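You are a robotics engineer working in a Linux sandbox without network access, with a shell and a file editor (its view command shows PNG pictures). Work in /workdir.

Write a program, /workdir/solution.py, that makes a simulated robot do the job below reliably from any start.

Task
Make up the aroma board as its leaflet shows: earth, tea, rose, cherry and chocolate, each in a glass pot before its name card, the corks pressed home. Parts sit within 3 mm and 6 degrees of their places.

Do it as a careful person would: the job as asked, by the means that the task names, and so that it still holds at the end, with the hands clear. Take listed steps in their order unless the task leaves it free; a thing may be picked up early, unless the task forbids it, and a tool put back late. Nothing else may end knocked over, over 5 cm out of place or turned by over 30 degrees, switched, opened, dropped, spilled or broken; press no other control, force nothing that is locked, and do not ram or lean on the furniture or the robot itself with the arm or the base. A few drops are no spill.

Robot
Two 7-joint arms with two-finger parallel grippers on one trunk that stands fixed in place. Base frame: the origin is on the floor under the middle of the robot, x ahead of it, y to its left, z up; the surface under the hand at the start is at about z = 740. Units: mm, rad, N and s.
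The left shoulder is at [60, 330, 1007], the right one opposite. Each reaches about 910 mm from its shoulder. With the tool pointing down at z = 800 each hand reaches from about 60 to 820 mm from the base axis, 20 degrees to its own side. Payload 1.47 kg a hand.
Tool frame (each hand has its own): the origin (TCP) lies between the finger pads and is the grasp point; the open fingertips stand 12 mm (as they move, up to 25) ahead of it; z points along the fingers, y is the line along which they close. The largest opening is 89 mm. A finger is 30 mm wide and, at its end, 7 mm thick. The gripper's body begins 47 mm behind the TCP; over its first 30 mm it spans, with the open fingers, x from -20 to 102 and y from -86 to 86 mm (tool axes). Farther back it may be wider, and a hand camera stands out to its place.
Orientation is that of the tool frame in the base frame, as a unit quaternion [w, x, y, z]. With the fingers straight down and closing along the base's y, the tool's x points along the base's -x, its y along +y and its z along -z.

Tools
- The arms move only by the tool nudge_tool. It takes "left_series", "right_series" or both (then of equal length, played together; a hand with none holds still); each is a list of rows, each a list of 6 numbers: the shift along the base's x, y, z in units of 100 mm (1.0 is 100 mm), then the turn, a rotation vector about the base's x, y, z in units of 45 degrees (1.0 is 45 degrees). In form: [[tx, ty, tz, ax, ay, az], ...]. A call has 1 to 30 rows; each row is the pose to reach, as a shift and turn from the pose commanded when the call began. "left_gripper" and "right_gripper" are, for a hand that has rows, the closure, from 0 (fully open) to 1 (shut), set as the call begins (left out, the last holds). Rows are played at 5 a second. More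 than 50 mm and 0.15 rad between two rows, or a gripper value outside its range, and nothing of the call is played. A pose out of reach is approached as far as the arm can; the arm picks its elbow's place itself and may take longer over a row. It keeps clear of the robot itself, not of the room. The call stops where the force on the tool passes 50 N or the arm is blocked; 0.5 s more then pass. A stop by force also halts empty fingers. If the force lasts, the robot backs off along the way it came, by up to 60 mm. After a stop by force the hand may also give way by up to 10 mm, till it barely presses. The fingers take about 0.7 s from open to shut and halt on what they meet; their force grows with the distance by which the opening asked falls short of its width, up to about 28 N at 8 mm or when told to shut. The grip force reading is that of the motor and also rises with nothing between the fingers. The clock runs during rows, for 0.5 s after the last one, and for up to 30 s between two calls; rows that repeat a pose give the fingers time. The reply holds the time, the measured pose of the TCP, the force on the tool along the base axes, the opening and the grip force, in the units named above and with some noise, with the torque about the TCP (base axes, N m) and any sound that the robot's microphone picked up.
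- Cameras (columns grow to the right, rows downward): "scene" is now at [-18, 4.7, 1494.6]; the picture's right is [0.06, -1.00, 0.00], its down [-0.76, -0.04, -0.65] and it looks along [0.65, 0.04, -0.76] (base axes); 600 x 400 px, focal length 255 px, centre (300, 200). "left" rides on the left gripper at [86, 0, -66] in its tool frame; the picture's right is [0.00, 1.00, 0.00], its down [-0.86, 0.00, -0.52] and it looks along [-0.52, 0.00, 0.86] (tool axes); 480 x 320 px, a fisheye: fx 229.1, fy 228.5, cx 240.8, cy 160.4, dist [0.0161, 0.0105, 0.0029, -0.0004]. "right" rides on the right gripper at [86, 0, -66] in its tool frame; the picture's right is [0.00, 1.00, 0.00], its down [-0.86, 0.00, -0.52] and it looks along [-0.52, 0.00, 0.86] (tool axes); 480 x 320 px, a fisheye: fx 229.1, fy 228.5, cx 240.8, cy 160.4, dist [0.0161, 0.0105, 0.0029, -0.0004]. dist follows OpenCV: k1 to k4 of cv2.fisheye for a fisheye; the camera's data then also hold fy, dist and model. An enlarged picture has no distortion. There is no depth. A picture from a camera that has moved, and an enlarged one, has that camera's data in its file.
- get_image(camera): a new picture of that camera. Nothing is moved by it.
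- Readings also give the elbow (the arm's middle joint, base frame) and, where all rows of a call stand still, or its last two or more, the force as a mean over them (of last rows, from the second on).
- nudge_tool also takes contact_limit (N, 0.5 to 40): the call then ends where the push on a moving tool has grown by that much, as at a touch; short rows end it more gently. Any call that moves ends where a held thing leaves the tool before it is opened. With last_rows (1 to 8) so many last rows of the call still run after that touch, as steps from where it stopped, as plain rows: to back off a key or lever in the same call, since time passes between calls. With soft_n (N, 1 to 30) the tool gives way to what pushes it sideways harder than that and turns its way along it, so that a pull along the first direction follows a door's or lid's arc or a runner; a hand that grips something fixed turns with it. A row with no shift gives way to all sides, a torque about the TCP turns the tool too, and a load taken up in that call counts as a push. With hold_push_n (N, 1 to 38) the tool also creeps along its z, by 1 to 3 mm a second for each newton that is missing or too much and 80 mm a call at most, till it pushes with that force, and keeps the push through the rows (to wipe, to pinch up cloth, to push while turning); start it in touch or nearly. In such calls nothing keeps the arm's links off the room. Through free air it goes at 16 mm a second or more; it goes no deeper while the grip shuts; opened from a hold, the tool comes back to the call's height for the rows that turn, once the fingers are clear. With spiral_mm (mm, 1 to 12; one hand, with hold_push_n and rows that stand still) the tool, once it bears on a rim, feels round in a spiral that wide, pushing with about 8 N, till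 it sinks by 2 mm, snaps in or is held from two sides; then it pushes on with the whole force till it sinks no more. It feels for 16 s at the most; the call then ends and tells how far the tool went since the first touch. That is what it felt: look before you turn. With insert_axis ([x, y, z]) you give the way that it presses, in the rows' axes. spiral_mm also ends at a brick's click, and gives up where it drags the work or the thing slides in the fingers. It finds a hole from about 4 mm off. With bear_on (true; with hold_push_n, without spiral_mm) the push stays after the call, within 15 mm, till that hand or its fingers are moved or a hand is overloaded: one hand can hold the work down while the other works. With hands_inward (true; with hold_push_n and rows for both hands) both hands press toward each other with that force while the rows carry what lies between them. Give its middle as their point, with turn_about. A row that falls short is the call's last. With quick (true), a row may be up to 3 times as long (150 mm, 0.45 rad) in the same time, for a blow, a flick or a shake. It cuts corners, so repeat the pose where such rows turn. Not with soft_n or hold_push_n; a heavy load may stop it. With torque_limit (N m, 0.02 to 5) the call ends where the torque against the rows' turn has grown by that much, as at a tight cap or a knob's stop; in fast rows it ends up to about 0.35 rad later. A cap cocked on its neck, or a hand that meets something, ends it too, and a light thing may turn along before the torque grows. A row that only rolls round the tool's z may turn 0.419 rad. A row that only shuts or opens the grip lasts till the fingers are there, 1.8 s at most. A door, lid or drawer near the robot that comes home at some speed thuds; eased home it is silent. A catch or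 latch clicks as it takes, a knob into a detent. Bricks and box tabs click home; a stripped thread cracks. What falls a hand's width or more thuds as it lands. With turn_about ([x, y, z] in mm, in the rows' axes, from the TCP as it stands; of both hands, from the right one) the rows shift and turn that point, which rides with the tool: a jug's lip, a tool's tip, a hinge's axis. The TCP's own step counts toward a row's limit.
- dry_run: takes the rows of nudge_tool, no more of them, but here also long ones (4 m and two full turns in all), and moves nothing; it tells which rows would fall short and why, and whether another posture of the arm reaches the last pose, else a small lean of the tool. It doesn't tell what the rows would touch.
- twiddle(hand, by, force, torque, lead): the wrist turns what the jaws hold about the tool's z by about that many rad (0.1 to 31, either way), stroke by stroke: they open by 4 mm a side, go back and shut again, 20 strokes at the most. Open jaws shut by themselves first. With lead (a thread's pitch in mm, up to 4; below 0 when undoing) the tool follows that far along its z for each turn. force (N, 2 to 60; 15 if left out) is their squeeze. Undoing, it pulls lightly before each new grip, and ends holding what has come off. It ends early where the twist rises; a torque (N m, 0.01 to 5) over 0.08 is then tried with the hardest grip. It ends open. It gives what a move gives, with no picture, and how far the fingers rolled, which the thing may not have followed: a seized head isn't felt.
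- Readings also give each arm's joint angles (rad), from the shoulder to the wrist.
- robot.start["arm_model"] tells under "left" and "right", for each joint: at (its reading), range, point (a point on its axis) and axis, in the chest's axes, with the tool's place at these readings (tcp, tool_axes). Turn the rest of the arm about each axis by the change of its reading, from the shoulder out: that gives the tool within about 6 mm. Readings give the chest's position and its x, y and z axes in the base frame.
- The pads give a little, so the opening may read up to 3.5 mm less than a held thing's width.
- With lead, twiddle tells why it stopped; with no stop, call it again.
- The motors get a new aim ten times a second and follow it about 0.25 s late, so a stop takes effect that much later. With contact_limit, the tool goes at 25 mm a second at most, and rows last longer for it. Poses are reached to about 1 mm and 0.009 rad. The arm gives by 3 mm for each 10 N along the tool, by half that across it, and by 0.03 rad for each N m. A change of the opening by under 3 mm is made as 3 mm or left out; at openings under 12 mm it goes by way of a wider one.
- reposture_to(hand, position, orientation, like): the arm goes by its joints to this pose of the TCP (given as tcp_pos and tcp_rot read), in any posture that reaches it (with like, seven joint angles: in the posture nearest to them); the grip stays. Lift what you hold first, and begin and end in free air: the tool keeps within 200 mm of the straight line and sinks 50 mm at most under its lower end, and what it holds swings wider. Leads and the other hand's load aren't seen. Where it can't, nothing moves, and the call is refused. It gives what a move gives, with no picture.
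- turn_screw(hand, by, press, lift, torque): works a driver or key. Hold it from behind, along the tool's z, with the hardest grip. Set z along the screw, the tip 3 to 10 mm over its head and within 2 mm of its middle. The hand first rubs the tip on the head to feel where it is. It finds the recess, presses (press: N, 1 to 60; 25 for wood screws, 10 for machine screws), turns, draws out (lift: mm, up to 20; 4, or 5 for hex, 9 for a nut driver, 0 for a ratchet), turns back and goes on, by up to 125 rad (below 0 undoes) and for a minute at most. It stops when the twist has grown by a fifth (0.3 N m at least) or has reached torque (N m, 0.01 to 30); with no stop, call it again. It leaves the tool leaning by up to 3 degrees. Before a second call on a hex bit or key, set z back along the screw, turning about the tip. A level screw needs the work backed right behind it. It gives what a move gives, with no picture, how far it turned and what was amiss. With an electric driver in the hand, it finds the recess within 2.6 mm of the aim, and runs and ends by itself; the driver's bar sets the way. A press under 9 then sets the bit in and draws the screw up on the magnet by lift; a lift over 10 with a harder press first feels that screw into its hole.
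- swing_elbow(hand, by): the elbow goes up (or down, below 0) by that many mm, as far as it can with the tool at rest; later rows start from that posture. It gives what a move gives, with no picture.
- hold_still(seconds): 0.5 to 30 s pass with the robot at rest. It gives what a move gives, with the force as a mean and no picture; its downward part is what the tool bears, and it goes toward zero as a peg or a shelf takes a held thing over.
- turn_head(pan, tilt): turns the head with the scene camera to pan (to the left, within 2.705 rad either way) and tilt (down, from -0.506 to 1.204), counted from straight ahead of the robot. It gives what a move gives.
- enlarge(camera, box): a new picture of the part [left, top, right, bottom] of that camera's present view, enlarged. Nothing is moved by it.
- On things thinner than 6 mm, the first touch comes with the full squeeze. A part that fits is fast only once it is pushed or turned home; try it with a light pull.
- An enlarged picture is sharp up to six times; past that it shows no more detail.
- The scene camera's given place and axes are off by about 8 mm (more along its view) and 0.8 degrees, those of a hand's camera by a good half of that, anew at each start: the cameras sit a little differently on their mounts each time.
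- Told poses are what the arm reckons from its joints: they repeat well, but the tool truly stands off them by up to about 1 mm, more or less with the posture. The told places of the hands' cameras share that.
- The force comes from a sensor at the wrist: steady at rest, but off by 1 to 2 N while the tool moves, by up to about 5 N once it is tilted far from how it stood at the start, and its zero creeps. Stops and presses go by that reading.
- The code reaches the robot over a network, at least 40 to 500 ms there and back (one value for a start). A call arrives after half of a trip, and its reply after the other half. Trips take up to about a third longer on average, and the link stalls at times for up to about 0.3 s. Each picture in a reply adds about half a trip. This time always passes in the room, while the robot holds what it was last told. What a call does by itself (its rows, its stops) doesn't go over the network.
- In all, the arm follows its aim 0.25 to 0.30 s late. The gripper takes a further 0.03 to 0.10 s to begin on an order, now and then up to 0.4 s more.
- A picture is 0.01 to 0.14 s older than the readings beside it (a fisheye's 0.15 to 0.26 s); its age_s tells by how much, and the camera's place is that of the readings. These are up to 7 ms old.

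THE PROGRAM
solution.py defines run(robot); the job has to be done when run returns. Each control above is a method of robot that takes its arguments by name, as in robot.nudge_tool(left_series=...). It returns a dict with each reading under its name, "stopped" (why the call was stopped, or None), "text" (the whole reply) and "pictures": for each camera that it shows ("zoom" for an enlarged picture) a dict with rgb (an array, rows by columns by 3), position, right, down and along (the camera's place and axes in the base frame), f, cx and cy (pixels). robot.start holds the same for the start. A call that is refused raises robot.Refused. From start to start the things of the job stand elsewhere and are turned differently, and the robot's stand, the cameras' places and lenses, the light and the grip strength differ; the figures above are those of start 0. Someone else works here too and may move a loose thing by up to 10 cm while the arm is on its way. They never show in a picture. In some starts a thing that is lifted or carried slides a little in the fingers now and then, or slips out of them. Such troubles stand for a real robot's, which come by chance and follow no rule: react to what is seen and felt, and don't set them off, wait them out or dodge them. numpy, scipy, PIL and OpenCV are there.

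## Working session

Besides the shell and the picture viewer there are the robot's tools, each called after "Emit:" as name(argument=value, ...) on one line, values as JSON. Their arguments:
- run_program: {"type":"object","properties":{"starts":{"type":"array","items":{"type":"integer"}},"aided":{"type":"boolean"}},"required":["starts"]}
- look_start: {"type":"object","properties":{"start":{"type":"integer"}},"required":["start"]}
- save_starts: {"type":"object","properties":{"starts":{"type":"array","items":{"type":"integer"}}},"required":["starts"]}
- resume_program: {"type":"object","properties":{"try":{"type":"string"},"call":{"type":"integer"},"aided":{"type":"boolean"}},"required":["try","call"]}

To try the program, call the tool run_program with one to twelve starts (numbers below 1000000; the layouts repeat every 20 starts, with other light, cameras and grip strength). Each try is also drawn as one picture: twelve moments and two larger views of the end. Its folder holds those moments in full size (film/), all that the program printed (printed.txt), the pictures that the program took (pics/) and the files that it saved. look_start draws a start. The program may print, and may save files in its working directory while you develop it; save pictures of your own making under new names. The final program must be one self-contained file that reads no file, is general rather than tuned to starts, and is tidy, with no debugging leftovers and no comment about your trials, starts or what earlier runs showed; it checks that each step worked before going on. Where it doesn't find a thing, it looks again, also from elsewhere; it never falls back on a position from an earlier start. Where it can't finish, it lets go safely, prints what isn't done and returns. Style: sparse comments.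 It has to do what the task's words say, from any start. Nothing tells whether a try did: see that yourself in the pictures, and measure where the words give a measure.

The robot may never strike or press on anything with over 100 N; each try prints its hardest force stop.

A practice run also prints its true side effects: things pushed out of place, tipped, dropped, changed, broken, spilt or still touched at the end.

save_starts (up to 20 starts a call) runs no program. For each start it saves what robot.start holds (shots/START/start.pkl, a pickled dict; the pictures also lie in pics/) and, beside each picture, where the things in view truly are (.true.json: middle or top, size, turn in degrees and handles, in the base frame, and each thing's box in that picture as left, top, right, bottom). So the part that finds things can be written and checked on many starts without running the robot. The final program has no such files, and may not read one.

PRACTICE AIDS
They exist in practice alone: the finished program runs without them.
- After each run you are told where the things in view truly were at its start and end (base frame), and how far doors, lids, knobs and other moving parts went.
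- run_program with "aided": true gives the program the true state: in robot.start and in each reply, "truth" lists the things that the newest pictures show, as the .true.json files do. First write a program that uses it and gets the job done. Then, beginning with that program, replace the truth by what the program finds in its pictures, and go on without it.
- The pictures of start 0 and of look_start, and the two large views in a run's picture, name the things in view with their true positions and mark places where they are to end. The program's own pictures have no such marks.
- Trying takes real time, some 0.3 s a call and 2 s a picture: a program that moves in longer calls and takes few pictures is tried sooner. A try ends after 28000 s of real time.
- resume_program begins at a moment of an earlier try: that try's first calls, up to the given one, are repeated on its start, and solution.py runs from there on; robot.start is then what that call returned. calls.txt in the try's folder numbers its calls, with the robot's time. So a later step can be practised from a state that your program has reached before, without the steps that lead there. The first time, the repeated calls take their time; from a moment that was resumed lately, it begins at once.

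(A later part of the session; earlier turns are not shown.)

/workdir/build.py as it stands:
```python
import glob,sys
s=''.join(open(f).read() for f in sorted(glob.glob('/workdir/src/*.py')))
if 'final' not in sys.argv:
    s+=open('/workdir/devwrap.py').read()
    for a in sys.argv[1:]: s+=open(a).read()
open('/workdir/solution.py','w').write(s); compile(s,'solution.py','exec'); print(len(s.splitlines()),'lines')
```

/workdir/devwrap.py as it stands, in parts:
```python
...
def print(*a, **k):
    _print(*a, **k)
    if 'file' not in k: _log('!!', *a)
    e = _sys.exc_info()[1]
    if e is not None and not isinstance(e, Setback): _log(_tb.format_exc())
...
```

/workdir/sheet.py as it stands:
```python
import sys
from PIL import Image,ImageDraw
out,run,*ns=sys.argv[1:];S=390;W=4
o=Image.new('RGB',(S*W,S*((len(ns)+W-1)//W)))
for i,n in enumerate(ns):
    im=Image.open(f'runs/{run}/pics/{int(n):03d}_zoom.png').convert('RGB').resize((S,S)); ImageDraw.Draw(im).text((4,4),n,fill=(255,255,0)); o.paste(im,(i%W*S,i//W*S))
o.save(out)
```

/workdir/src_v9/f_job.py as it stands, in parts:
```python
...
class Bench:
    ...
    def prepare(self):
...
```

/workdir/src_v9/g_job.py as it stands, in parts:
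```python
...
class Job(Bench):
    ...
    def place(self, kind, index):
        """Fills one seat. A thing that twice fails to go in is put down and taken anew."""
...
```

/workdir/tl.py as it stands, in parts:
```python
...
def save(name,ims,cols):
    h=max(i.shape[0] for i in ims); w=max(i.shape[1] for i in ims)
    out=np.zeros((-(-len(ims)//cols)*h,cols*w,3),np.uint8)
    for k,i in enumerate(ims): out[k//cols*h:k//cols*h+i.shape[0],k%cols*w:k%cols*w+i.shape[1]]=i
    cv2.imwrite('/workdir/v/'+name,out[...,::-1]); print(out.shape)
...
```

View /workdir/end024a.png

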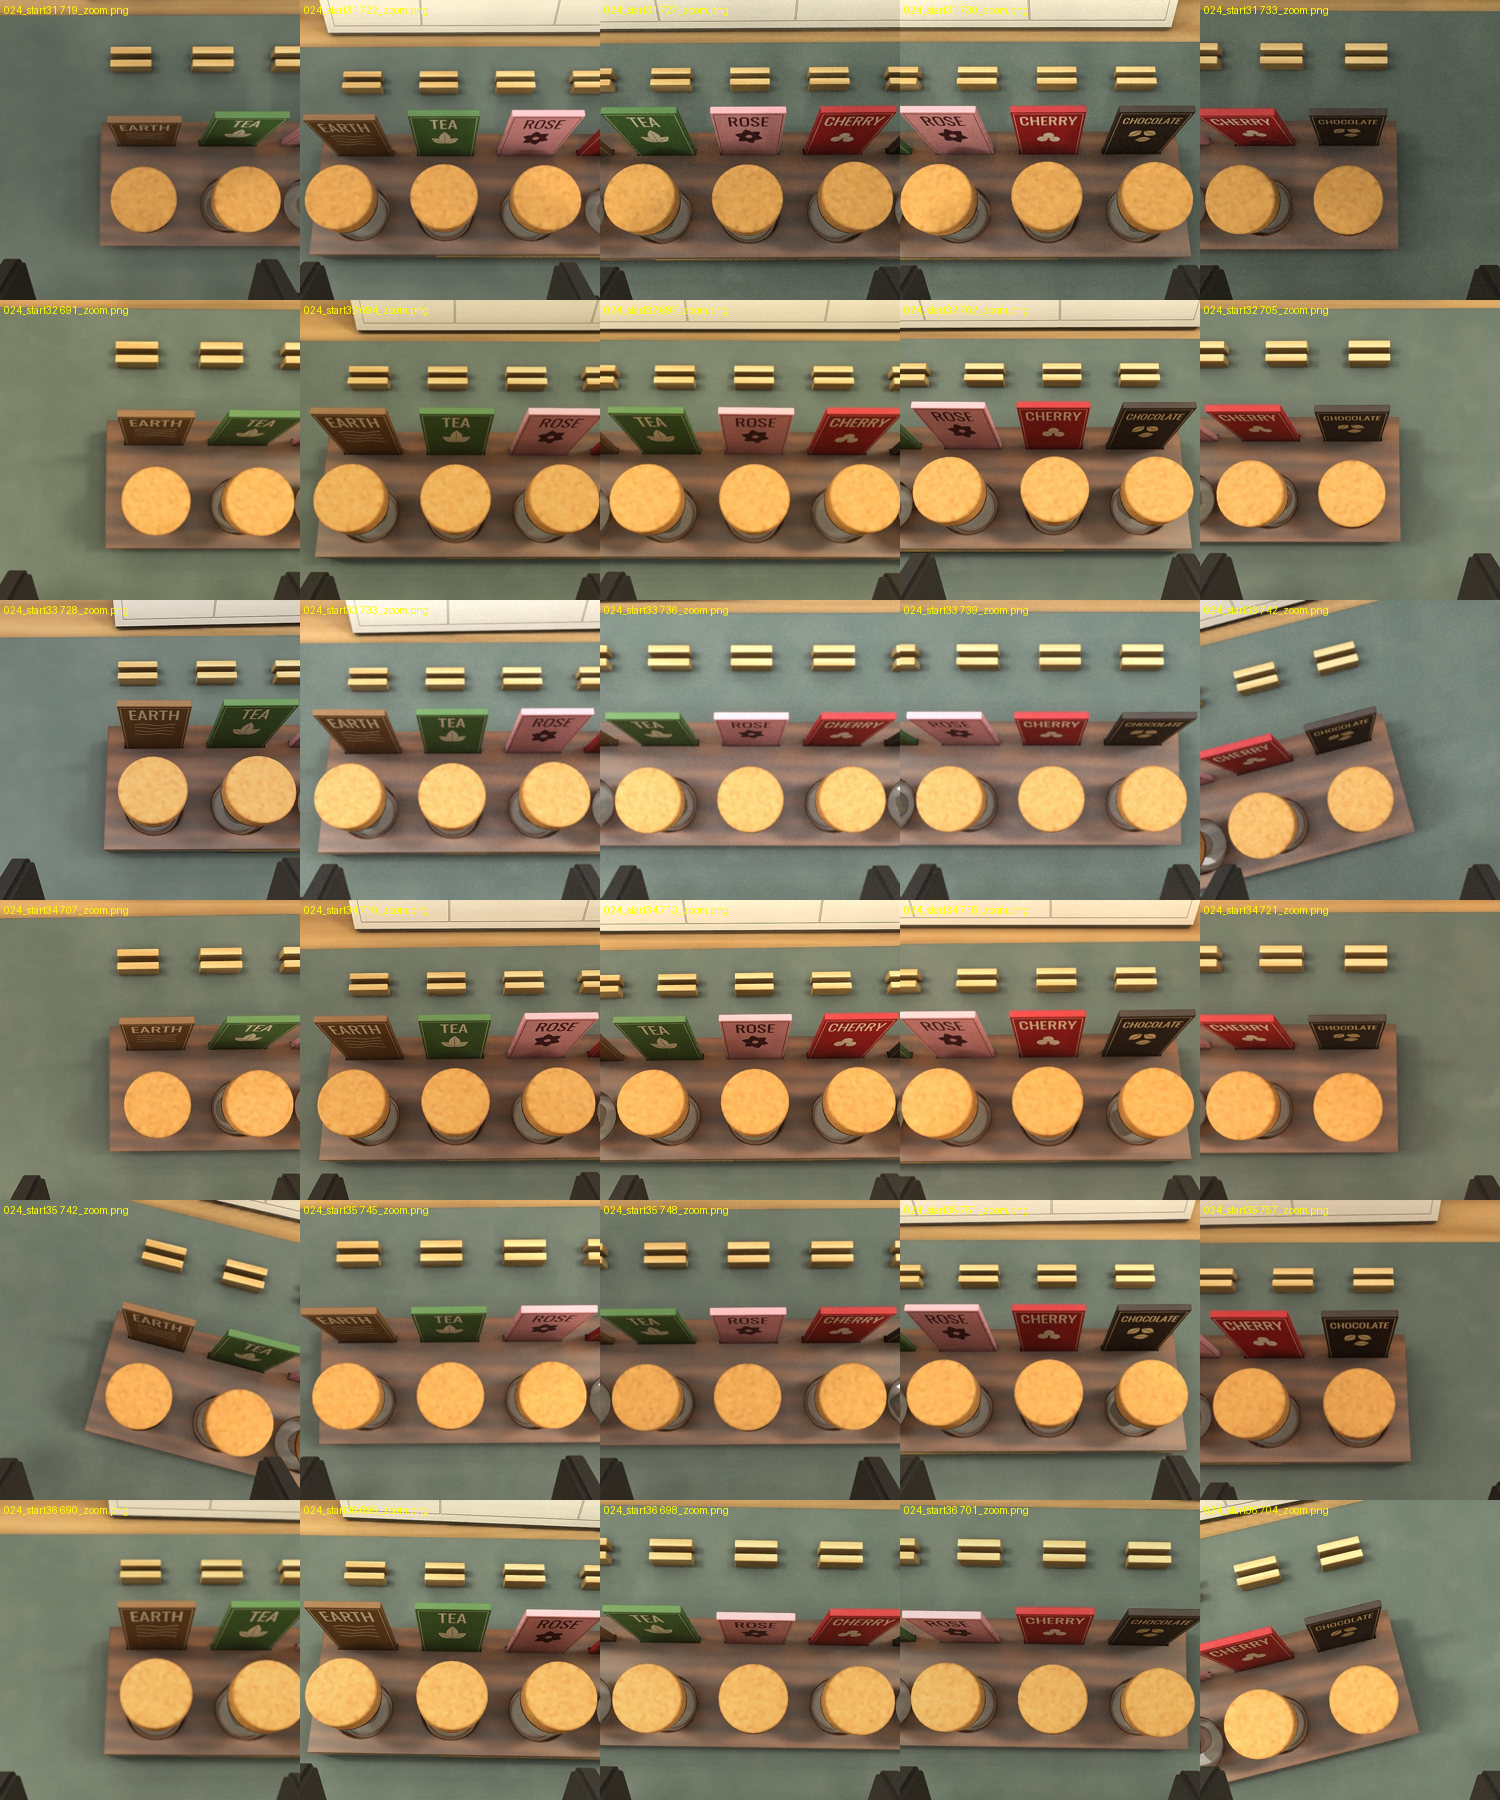

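View /workdir/end024b.png

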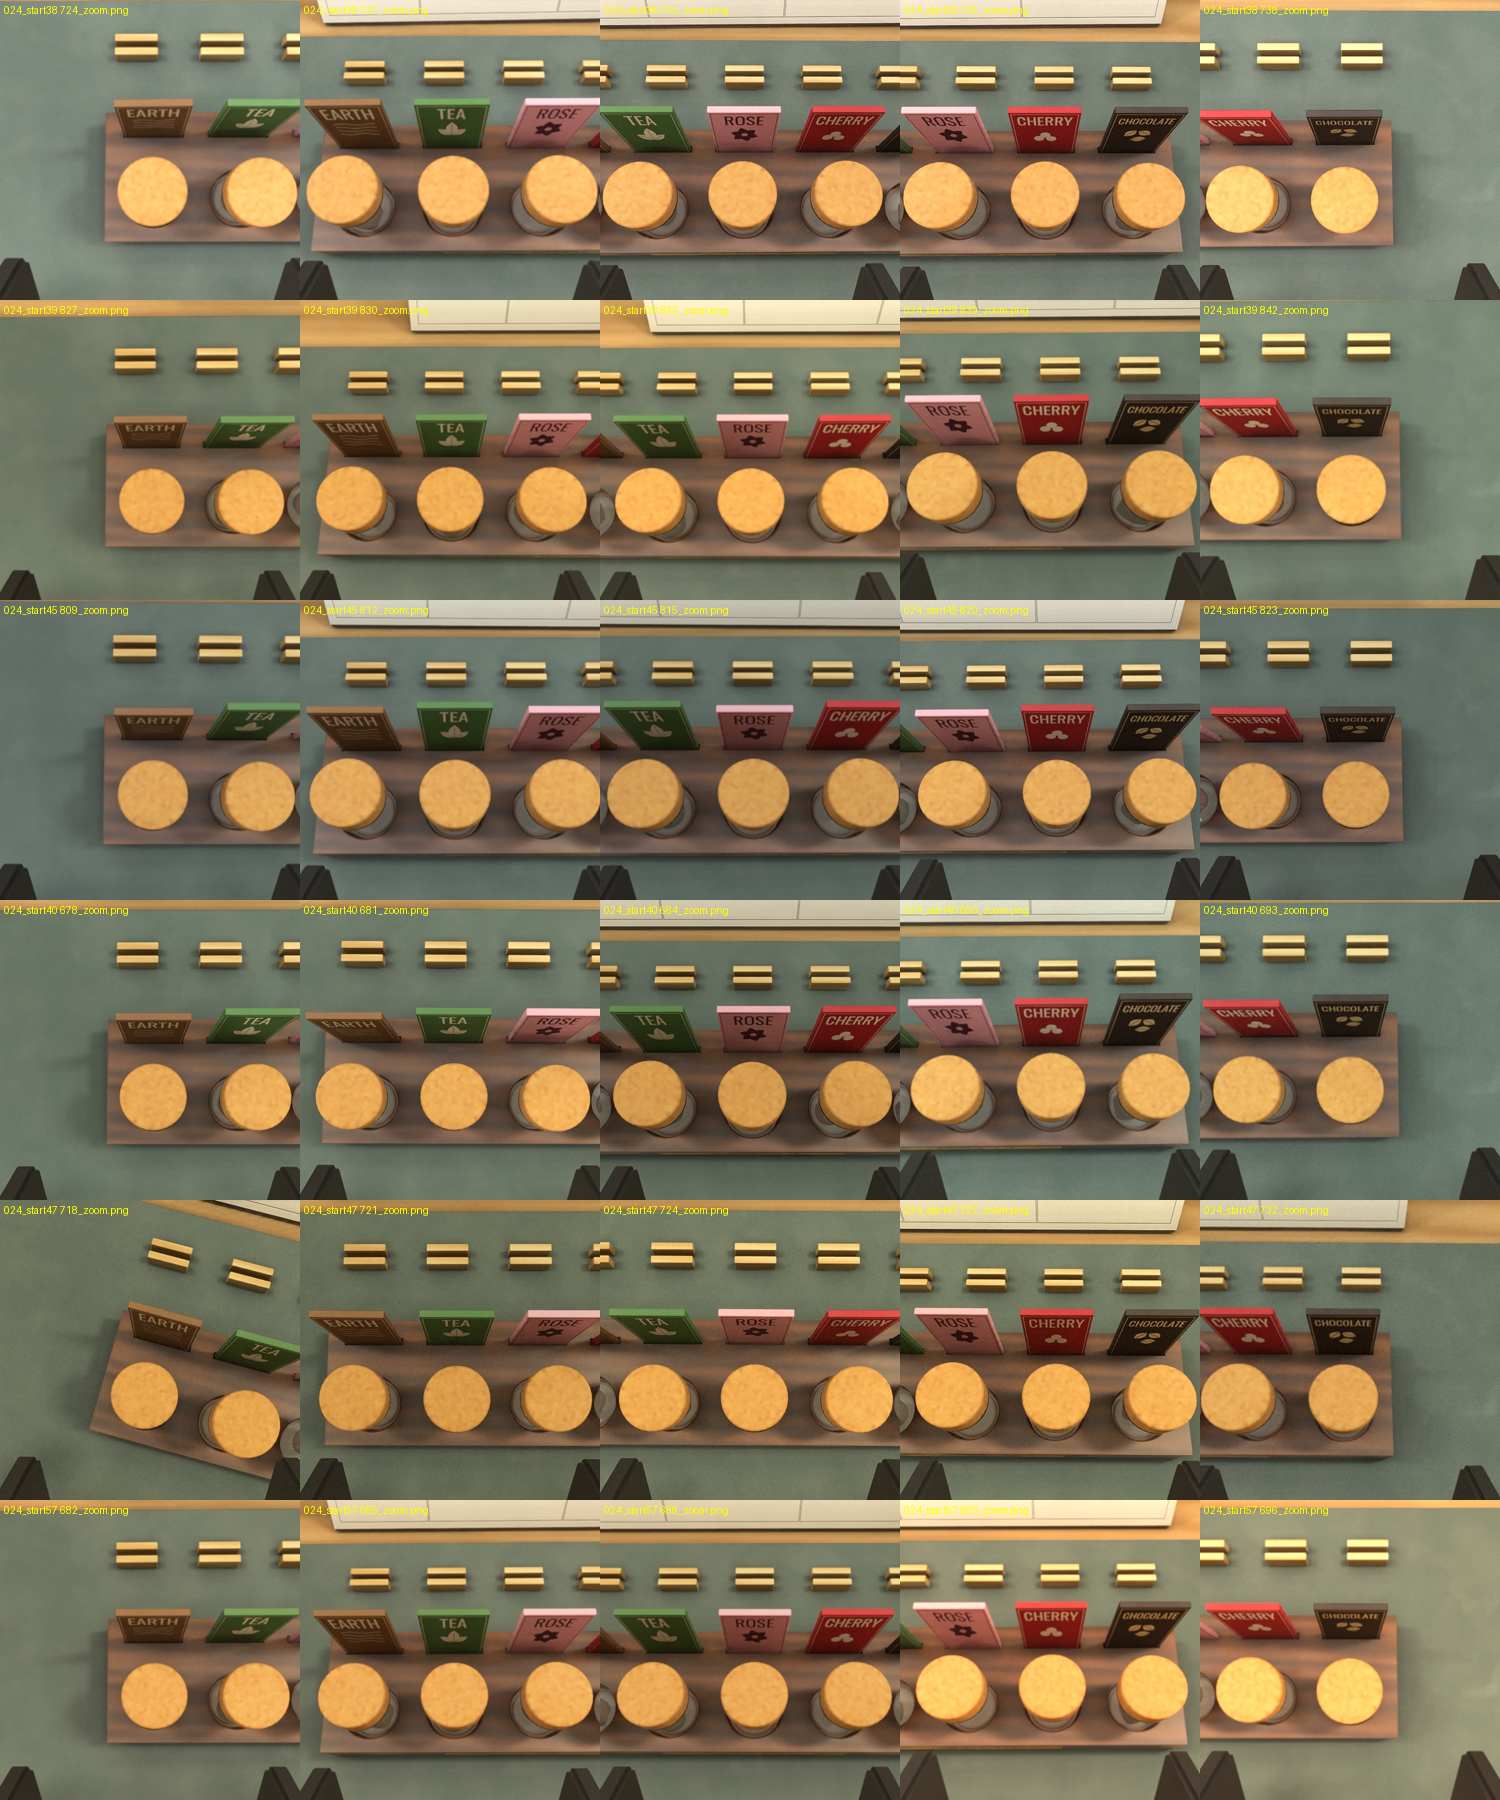

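```bash
cd /workdir && cat > m1.py <<'EOF'
import json,glob,os,numpy as np
for run in ('024_start38','024_start39','024_start47','024_start35'):
    L=[]
    for p in sorted(glob.glob(f'runs/{run}/pics/*_zoom.json'),key=lambda p:int(os.path.basename(p).split('_')[0])):
        d=json.load(open(p)); n=int(os.path.basename(p).split('_')[0]); e=np.array(d['position']); a=np.array(d['along'])
        g=e+a*(762-e[2])/a[2]
        L.append(f"{n}:{'H' if e[2]>1400 else ''}({g[0]:.0f},{g[1]:.0f})z{e[2]:.0f}")
    print(run,' '.join(L[18:-16]),'\n')
EOF
python m1.py; ls start0/pics; python -c "
import json,glob
f=glob.glob('/workdir/shots/*/pics/*scene*.true.json') or glob.glob('/workdir/shots/*/*scene*.true.json')
d=json.load(open(f[0])); print(f[0]); print(json.dumps(d)[:1500])"
```

```text
024_start38 82:(710,144)z980 92:(723,146)z986 98:(733,-160)z982 103:(793,-162)z985 115:(690,72)z974 125:(701,72)z980 131:(731,165)z982 134:(797,162)z986 147:(689,1)z975 157:(703,2)z981 162:(733,-79)z982 166:(792,-81)z985 176:(690,-72)z973 186:(701,-72)z980 191:(732,80)z982 196:(806,84)z988 207:(700,-144)z978 217:(713,-143)z984 220:H(563,64)z1492 221:H(563,64)z1492 222:H(563,64)z1492 226:(665,374)z1001 229:(712,377)z943 239:(566,156)z933 248:(623,141)z939 252:(562,277)z1001 255:(609,278)z942 266:(568,85)z932 275:(624,69)z939 279:(513,395)z1000 282:(555,380)z942 292:(568,13)z932 301:(624,-2)z940 305:(749,330)z996 308:(809,329)z954 319:(589,-64)z943 329:(639,-78)z949 334:(405,100)z991 337:(437,133)z934 346:(566,-144)z933 356:(569,-145)z933 367:(568,-145)z933 377:(568,-145)z932 385:(623,-145)z939 388:H(563,64)z1492 389:H(563,64)z1492 390:H(563,64)z1492 394:(421,-6)z975 397:(456,-5)z894 405:(517,169)z928 415:(582,151)z978 418:(408,-99)z976 421:(432,-127)z895 430:(517,98)z928 440:(581,81)z978 445:(395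,-4)z977 448:(430,3)z895 462:(394,1)z976 465:(349,-27)z894 473:(517,24)z930 484:(581,8)z978 490:(459,-245)z984 493:(490,-239)z904 502:(518,-98)z928 511:(581,-80)z977 514:(468,195)z986 517:(500,222)z921 527:(547,-162)z945 536:(582,-153)z977 539:H(563,64)z1492 540:H(563,64)z1492 541:H(563,64)z1492 544:(634,-252)z986 548:(681,-253)z936 558:(574,122)z958 566:(617,148)z973 586:(728,-338)z987 589:(775,-337)z934 598:(570,60)z958 607:(618,73)z972 619:(619,-382)z986 

024_start39 80:(711,146)z980 95:(714,143)z986 110:(715,142)z987 125:(716,143)z987 140:(717,143)z987 155:(717,142)z987 169:(718,145)z988 184:(717,143)z987 198:(720,143)z988 212:(719,143)z987 223:(733,145)z1000 228:(732,-158)z982 233:(802,-159)z989 244:(700,71)z979 253:(711,73)z985 259:(735,161)z982 263:(798,160)z986 275:(691,1)z974 285:(705,-1)z981 290:(732,-79)z981 295:(791,-78)z985 304:(691,-73)z975 314:(702,-71)z982 319:(733,81)z982 324:(806,80)z989 334:(700,-143)z978 344:(715,-145)z985 347:H(725,-142)z1502 348:H(725,-142)z1502 349:H(725,-142)z1502 353:(681,360)z1002 356:(731,360)z944 365:(569,155)z934 375:(626,139)z941 378:(458,332)z1000 381:(492,332)z933 393:(596,271)z1001 396:(627,238)z944 407:(570,83)z934 416:(625,68)z940 419:(583,318)z1000 422:(630,316)z944 433:(570,10)z934 442:(626,-4)z941 445:(522,280)z1001 448:(564,295)z944 458:(570,-60)z934 467:(626,-76)z940 473:(435,162)z997 476:(454,183)z925 487:(567,-156)z934 497:(622,-140)z940 500:H(725,-143)z1502 501:H(725,-142)z1502 502:H(725,-142)z1502 505:(398,-40)z977 508:(434,-52)z896 516:(518,169)z929 528:(582,153)z978 533:(434,108)z978 536:(494,115)z933 545:(589,68)z968 555:(579,65)z978 560:(439,-117)z977 563:(498,-121)z933 572:(590,6)z968 582:(581,9)z978 585:(533,251)z987 589:(573,232)z921 599:(548,-54)z945 608:(582,-63)z978 614:(487,-177)z985 617:(521,-169)z906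 626:(515,-168)z929 635:(580,-151)z978 638:H(725,-142)z1502 639:H(725,-142)z1502 640:H(725,-142)z1502 643:(483,-246)z982 647:(518,-279)z936 655:(571,155)z959 663:(620,141)z973 681:(735,-358)z984 684:(784,-359)z935 693:(569,62)z959 701:(615,74)z972 717:(623,-248)z988 

024_start47 88:(692,245)z979 99:(705,244)z986 103:(737,-55)z987 107:(804,-61)z991 119:(702,172)z980 129:(714,171)z986 133:(739,261)z986 136:(809,259)z990 149:(701,98)z979 159:(714,98)z984 162:(738,21)z987 165:(805,18)z988 176:(701,26)z978 186:(713,27)z984 189:(738,180)z987 193:(793,178)z985 205:(691,-46)z974 218:(693,-46)z974 227:(704,-45)z980 231:H(572,87)z1493 232:H(572,87)z1493 233:H(572,87)z1493 237:(649,418)z1006 240:(692,413)z947 250:(567,246)z938 259:(627,243)z943 264:(725,428)z999 267:(785,428)z956 278:(590,171)z946 288:(641,170)z952 292:(751,354)z998 295:(810,353)z956 306:(591,104)z944 315:(640,91)z951 318:(451,368)z1003 322:(484,364)z932 331:(541,45)z920 341:(609,27)z926 345:(639,476)z998 348:(671,515)z934 363:(591,-41)z943 374:(590,-46)z942 382:(640,-45)z949 385:H(572,87)z1493 386:H(572,87)z1493 387:H(572,87)z1493 391:(416,-57)z976 394:(443,-82)z894 405:(408,-74)z976 408:(379,-31)z894 418:(517,242)z928 427:(584,242)z977 430:(465,282)z984 433:(496,278)z904 442:(518,171)z928 451:(583,169)z977 454:(457,222)z984 457:(487,216)z904 467:(521,123)z927 476:(584,105)z977 479:(516,18)z986 482:(547,11)z904 491:(519,51)z928 501:(584,33)z977 506:(412,221)z976 509:(445,248)z910 520:(549,-62)z945 529:(584,-52)z978 532:H(572,87)z1493 533:H(572,87)z1493 534:H(572,87)z1493 537:(413,-8)z977 540:(450,-22)z914 549:(546,242)z948 557:(603,244)z962 570:(606,-140)z983 574:(644,-166)z935 582:(572,170)z957 590:(619,171)z971 606:(551,-327)z977 

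024_start35 84:(701,245)z976 95:(712,244)z988 100:(736,-55)z982 103:(803,-62)z989 115:(700,169)z977 125:(713,172)z983 130:(736,259)z982 135:(796,258)z986 147:(690,98)z974 158:(702,98)z981 162:(736,20)z982 167:(804,19)z988 177:(701,26)z977 187:(712,27)z983 191:(735,180)z981 195:(794,178)z985 207:(690,-45)z974 216:(702,-44)z980 220:H(614,67)z1495 221:H(614,67)z1495 222:H(614,67)z1495 226:(575,344)z1001 229:(619,342)z943 239:(565,242)z933 252:(566,242)z932 261:(622,243)z939 264:(541,407)z1000 268:(583,422)z943 279:(565,170)z932 290:(544,170)z940 300:(617,171)z960 303:(704,436)z1001 306:(765,435)z952 317:(589,104)z943 327:(639,91)z950 331:(753,365)z996 334:(812,365)z954 345:(589,32)z943 357:(590,26)z943 367:(640,27)z950 372:(465,252)z996 375:(509,296)z955 384:(589,-49)z943 392:(639,-35)z949 395:H(614,67)z1495 396:H(614,67)z1495 397:H(614,67)z1495 401:(467,-70)z986 404:(495,-89)z904 413:(516,245)z927 422:(582,245)z977 426:(436,133)z977 429:(469,147)z894 438:(516,173)z928 448:(583,173)z977 451:(453,16)z986 454:(482,10)z904 463:(519,125)z928 472:(583,108)z977 476:(436,383)z974 479:(467,367)z895 483:(436,381)z973 486:(428,409)z894 495:(520,53)z928 505:(584,36)z977 510:(455,-149)z984 513:(488,-137)z905 525:(475,-95)z1036 529:(468,-110)z986 532:(498,-118)z903 541:(520,-66)z927 550:(584,-49)z977 553:H(614,67)z1495 554:H(614,67)z1495 555:H(614,67)z1495 559:(473,-222)z982 562:(504,-257)z934 570:(571,244)z957 578:(621,242)z972 597:(632,-143)z986 600:(679,-130)z935 609:(577,155)z959 618:(619,177)z972 634:(711,-241)z987 

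000_left.json
000_left.png
000_right.json
000_right.png
000_scene.json
000_scene.png
/workdir/shots/3/pics/000_scene.true.json
{"time_s": 0.0, "things": [{"name": "small glass pot", "centre": [462.0, 122.0, 772.0], "size": [46.0, 46.0, 52.0], "yaw": -102.0, "tilt": 20, "foot_top_z": [738.0, 806.0], "box": [260, 213, 276, 231]}, {"name": "earth clod", "centre": [547.0, -269.0, 761.0], "size": [26.0, 25.0, 23.0], "yaw": 8.0, "tilt": 0, "foot_top_z": [750.0, 773.0], "box": [384, 204, 392, 212]}, {"name": "earth name card", "centre": [756.0, 0.0, 790.0], "size": [50.0, 5.0, 80.0], "yaw": -90.0, "tilt": 0, "foot_top_z": [750.0, 830.0], "box": [303, 148, 317, 165]}, {"name": "small glass pot", "centre": [584.0, 335.0, 776.0], "size": [46.0, 46.0, 52.0], "yaw": -90.0, "tilt": 0, "foot_top_z": [750.0, 802.0], "box": [202, 180, 219, 200]}, {"name": "pressed tea ball", "centre": [520.0, 212.0, 760.0], "size": [27.0, 26.0, 21.0], "yaw": -124.0, "tilt": 0, "foot_top_z": [750.0, 771.0], "box": [240, 206, 248, 214]}, {"name": "tea name card", "centre": [756.0, -160.0, 790.0], "size": [50.0, 5.0, 80.0], "yaw": -90.0, "tilt": 0, "foot_top_z": [750.0, 830.0]}, {"name": "small glass pot", "centre": [510.0, 359.0, 776.0], "size": [46.0, 46.0, 52.0], "yaw": -131.0, "tilt": 0, "foot_top_z": [750.0, 802.0], "box": [188, 197, 207, 217]}, {"name": "dried rose bud", "centre": [502.0, -314.0, 763.0], "size": [24.0, 23.0, 27.0], "yaw": 117.0, "tilt": 0, "foot_top_z": [750.0, 777.0], "box": [400, 215, 409, 223]}, {"name": "rose name card", "centre": [756.0, 160.0, 790.0], "size": [50.0, 5.0, 80.0], "yaw": -90.0, "tilt": 0, "foo
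```

View /workdir/start0/pics/000_scene.png

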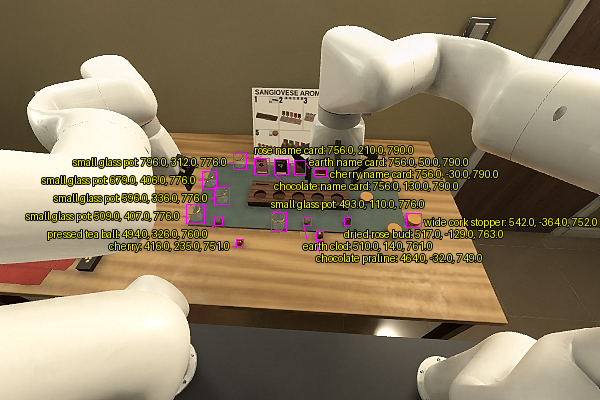

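```bash
cd /workdir && python sheet.py s39.png 024_start39 80 95 110 125 140 155 169 184 198 212 223 244 && python - <<'EOF'
from PIL import Image,ImageDraw
rows=[('024_start38',445,448,462,465),('024_start47',391,394,405,408),('024_start39',378,381,393,445),('024_start35',510,513,525,529)]
S=330;o=Image.new('RGB',(4*S,4*S))
for r,(run,*ns) in enumerate(rows):
    for i,n in enumerate(ns):
        im=Image.open(f'runs/{run}/pics/{n:03d}_zoom.png').convert('RGB').resize((S,S)); ImageDraw.Draw(im).text((4,4),f'{run} {n}',fill=(255,255,0)); o.paste(im,(i*S,r*S))
o.save('miss.png')
EOF
ls runs/024_start39/pics | sort -n | grep zoom.png | head -24 | tr '\n' ' '
```

```text
005_zoom.png 009_zoom.png 013_zoom.png 016_zoom.png 020_zoom.png 023_zoom.png 028_zoom.png 034_zoom.png 038_zoom.png 041_zoom.png 045_zoom.png 048_zoom.png 053_zoom.png 057_zoom.png 058_zoom.png 060_zoom.png 065_zoom.png 069_zoom.png 080_zoom.png 095_zoom.png 110_zoom.png 125_zoom.png 140_zoom.png 155_zoom.png 
```

View /workdir/s39.png

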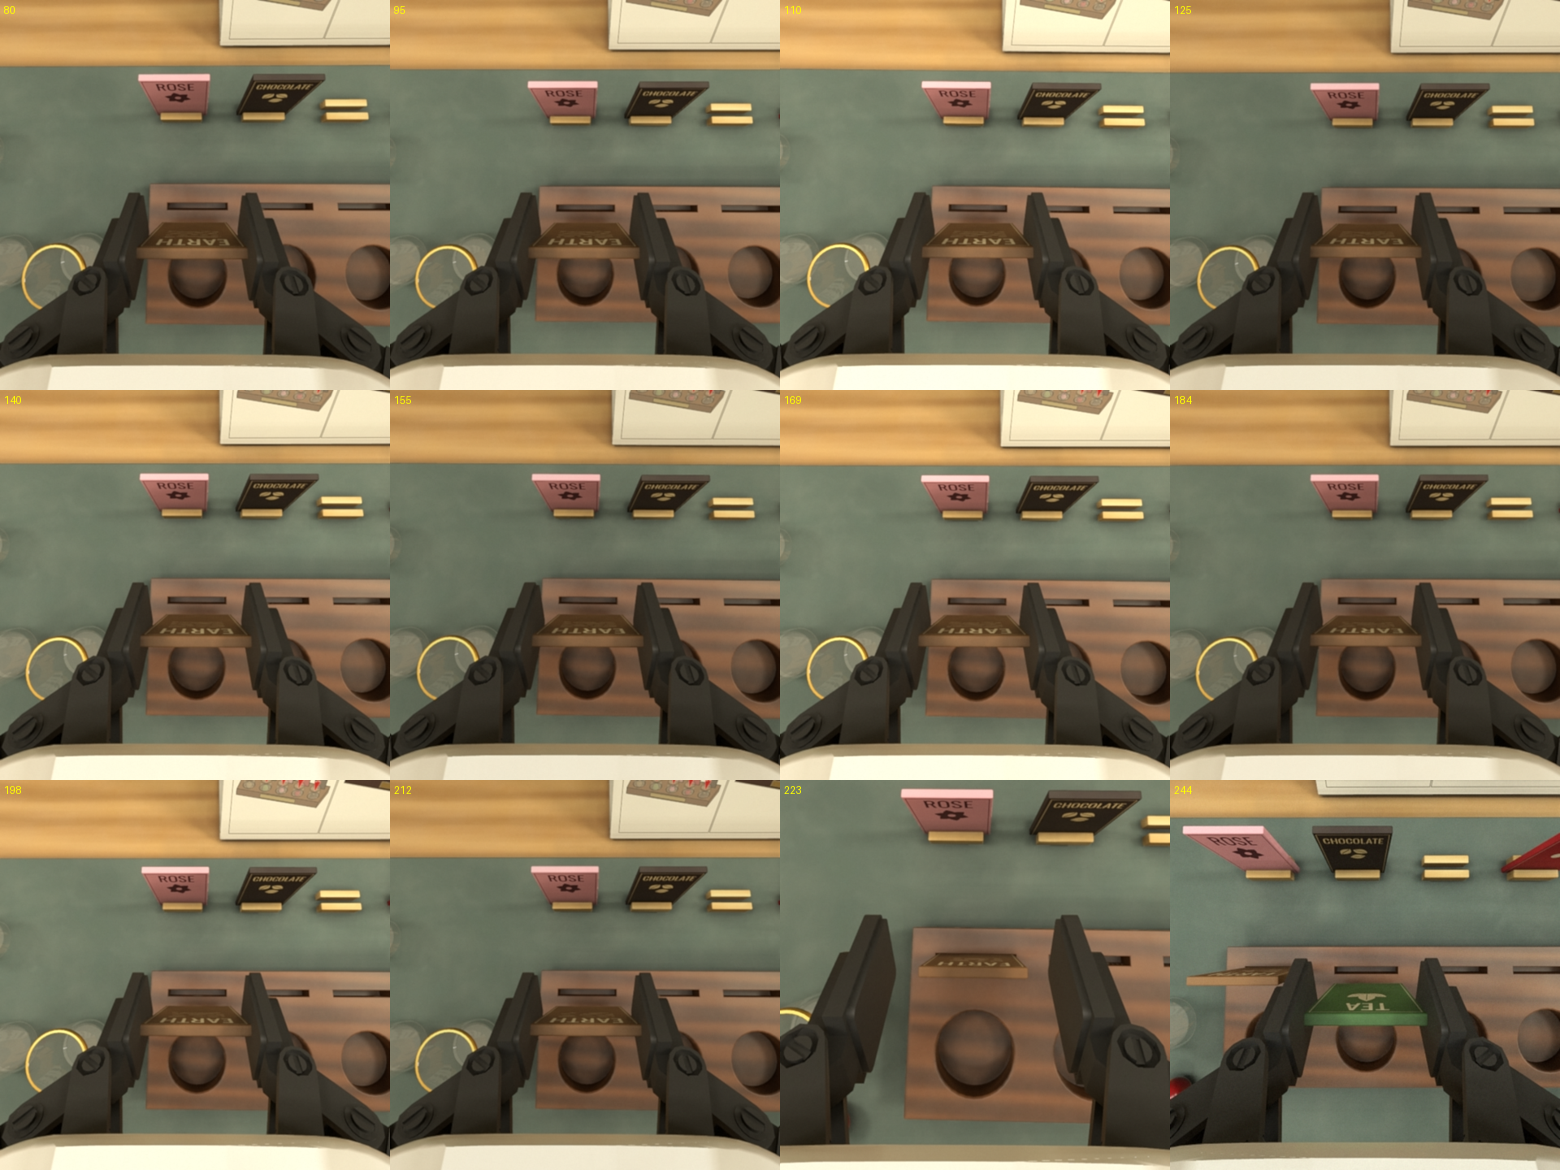

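View /workdir/miss.png

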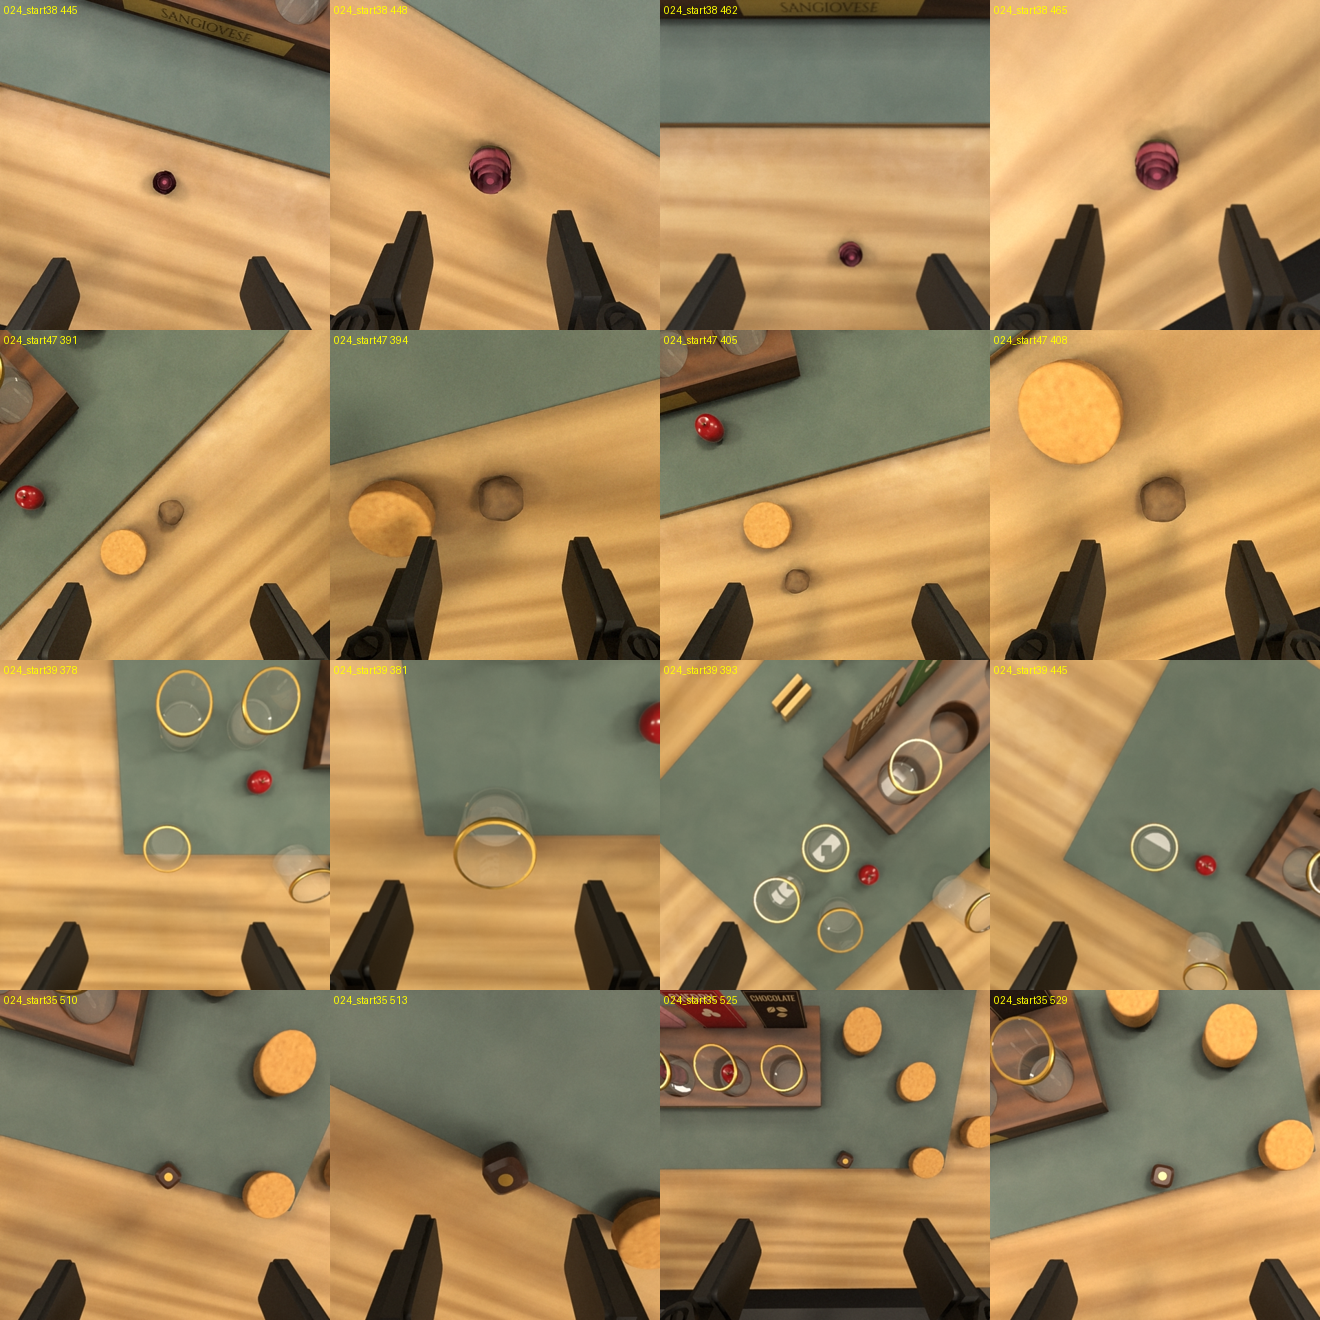

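```bash
cd /workdir && cat > m2.py <<'EOF'
import json,glob,os,numpy as np
for r in sorted(glob.glob('runs/01[89]_*')+glob.glob('runs/024_*')):
    L=[]
    for p in sorted(glob.glob(f'{r}/pics/*_zoom.json'),key=lambda p:int(os.path.basename(p).split('_')[0])):
        d=json.load(open(p)); n=int(os.path.basename(p).split('_')[0]); e=np.array(d['position'])
        L.append((n,e,round(d['f'])))
    out=[];i=0
    while i<len(L):
        j=i
        while j+1<len(L) and L[j+1][1][2]<1400 and np.linalg.norm(L[j+1][1]-L[j][1])<30 and L[j+1][2]==L[i][2] and L[j+1][0]-L[j][0]>7: j+=1
        if j>i: out.append(f"{L[i][0]}x{j-i+1}(f{L[i][2]})")
        i=j+1
    print(r[5:],' '.join(out))
EOF
python m2.py; cat > stop1.py <<'EOF'

def _mk(s):
    s.prepare(); s.place('card',0); s.place('card',1)
Job.make_up=_mk
EOF
python build.py stop1.py
```

```text
018_start20 
018_start21 286x3(f313)
018_start22 146x2(f298) 284x2(f298)
018_start23 117x2(f298)
019_start24 
019_start25 357x3(f307) 702x2(f304)
019_start26 78x3(f298) 233x4(f298) 651x2(f314)
019_start27 79x4(f298) 381x4(f298)
019_start28 79x4(f298) 155x2(f298) 228x4(f298) 486x2(f310)
019_start29 271x3(f310)
019_start30 81x2(f298) 161x2(f298) 319x4(f298) 422x2(f313)
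019_start37 80x2(f298)
024_start31 293x4(f298)
024_start32 
024_start33 79x2(f298) 126x2(f298) 355x2(f308)
024_start34 633x2(f314)
024_start35 239x2(f312) 345x2(f308)
024_start36 
024_start38 
024_start39 80x10(f298)
024_start40 
024_start45 81x4(f298) 249x4(f298) 376x4(f298)
024_start47 205x2(f298)
024_start57 
1993 lines
```

Emit:
run_program(starts=[39], aided=true)

```text
start 39: the program ran to its end; ended at 186 s after 115 calls; force stops 0; side effects: none; picture: runs/025_start39/film.png
truly, at the start (base frame, mm): small glass pot middle [464.0, 180.0, 772.0], turned 103.0 degrees; earth clod middle [427.0, -50.0, 751.0], turned -39.0 degrees; earth name card middle [756.0, 0.0, 790.0], turned -90.0 degrees; small glass pot middle [614.0, 318.0, 776.0], turned 102.0 degrees; pressed tea ball middle [465.0, 114.0, 750.0], turned -79.0 degrees; tea name card middle [756.0, -160.0, 790.0], turned -90.0 degrees; small glass pot middle [495.0, 332.0, 776.0], turned 65.0 degrees; dried rose bud middle [464.0, -122.0, 753.0], turned -46.0 degrees; rose name card middle [756.0, 160.0, 790.0], turned -90.0 degrees; small glass pot middle [715.0, 360.0, 776.0], turned -153.0 degrees; cherry middle [560.0, 235.0, 761.0], turned 130.0 degrees; cherry name card middle [756.0, -80.0, 790.0], turned -90.0 degrees; small glass pot middle [616.0, 248.0, 776.0], turned -179.0 degrees; chocolate praline middle [523.0, -170.0, 759.0], turned -164.0 degrees; chocolate name card middle [756.0, 80.0, 790.0], turned -90.0 degrees; wide cork stopper middle [504.0, -267.0, 762.0], turned 175.0 degrees
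truly, at the end (base frame, mm): small glass pot middle [464.0, 180.0, 772.0], turned 102.0 degrees; earth clod middle [427.0, -50.0, 751.0], turned -39.0 degrees; earth name card middle [665.0, 144.0, 802.0], turned -89.0 degrees; small glass pot middle [614.0, 318.0, 776.0], turned 102.0 degrees; pressed tea ball middle [465.0, 114.0, 750.0], turned -79.0 degrees; tea name card middle [665.0, 72.0, 802.0], turned -90.0 degrees; small glass pot middle [495.0, 332.0, 776.0], turned 65.0 degrees; dried rose bud middle [464.0, -122.0, 753.0], turned -46.0 degrees; rose name card middle [756.0, 160.0, 790.0], turned -90.0 degrees; small glass pot middle [715.0, 360.0, 776.0], turned -153.0 degrees; cherry middle [560.0, 235.0, 761.0], turned 130.0 degrees; cherry name card middle [756.0, -80.0, 790.0], turned -90.0 degrees; small glass pot middle [616.0, 248.0, 776.0], turned -179.0 degrees; chocolate praline middle [523.0, -170.0, 759.0], turned -164.0 degrees; chocolate name card middle [756.0, 80.0, 790.0], turned -90.0 degrees; wide cork stopper middle [504.0, -267.0, 762.0], turned 175.0 degrees
Not done: rose card, cherry card, chocolate card, earth pot, tea pot, rose pot, cherry pot, chocolate pot, earth aroma, tea aroma, rose aroma, cherry aroma, chocolate aroma, earth cork, tea cork, rose cork, cherry cork, chocolate cork
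calls 115 t 185.4 cpu 24
```

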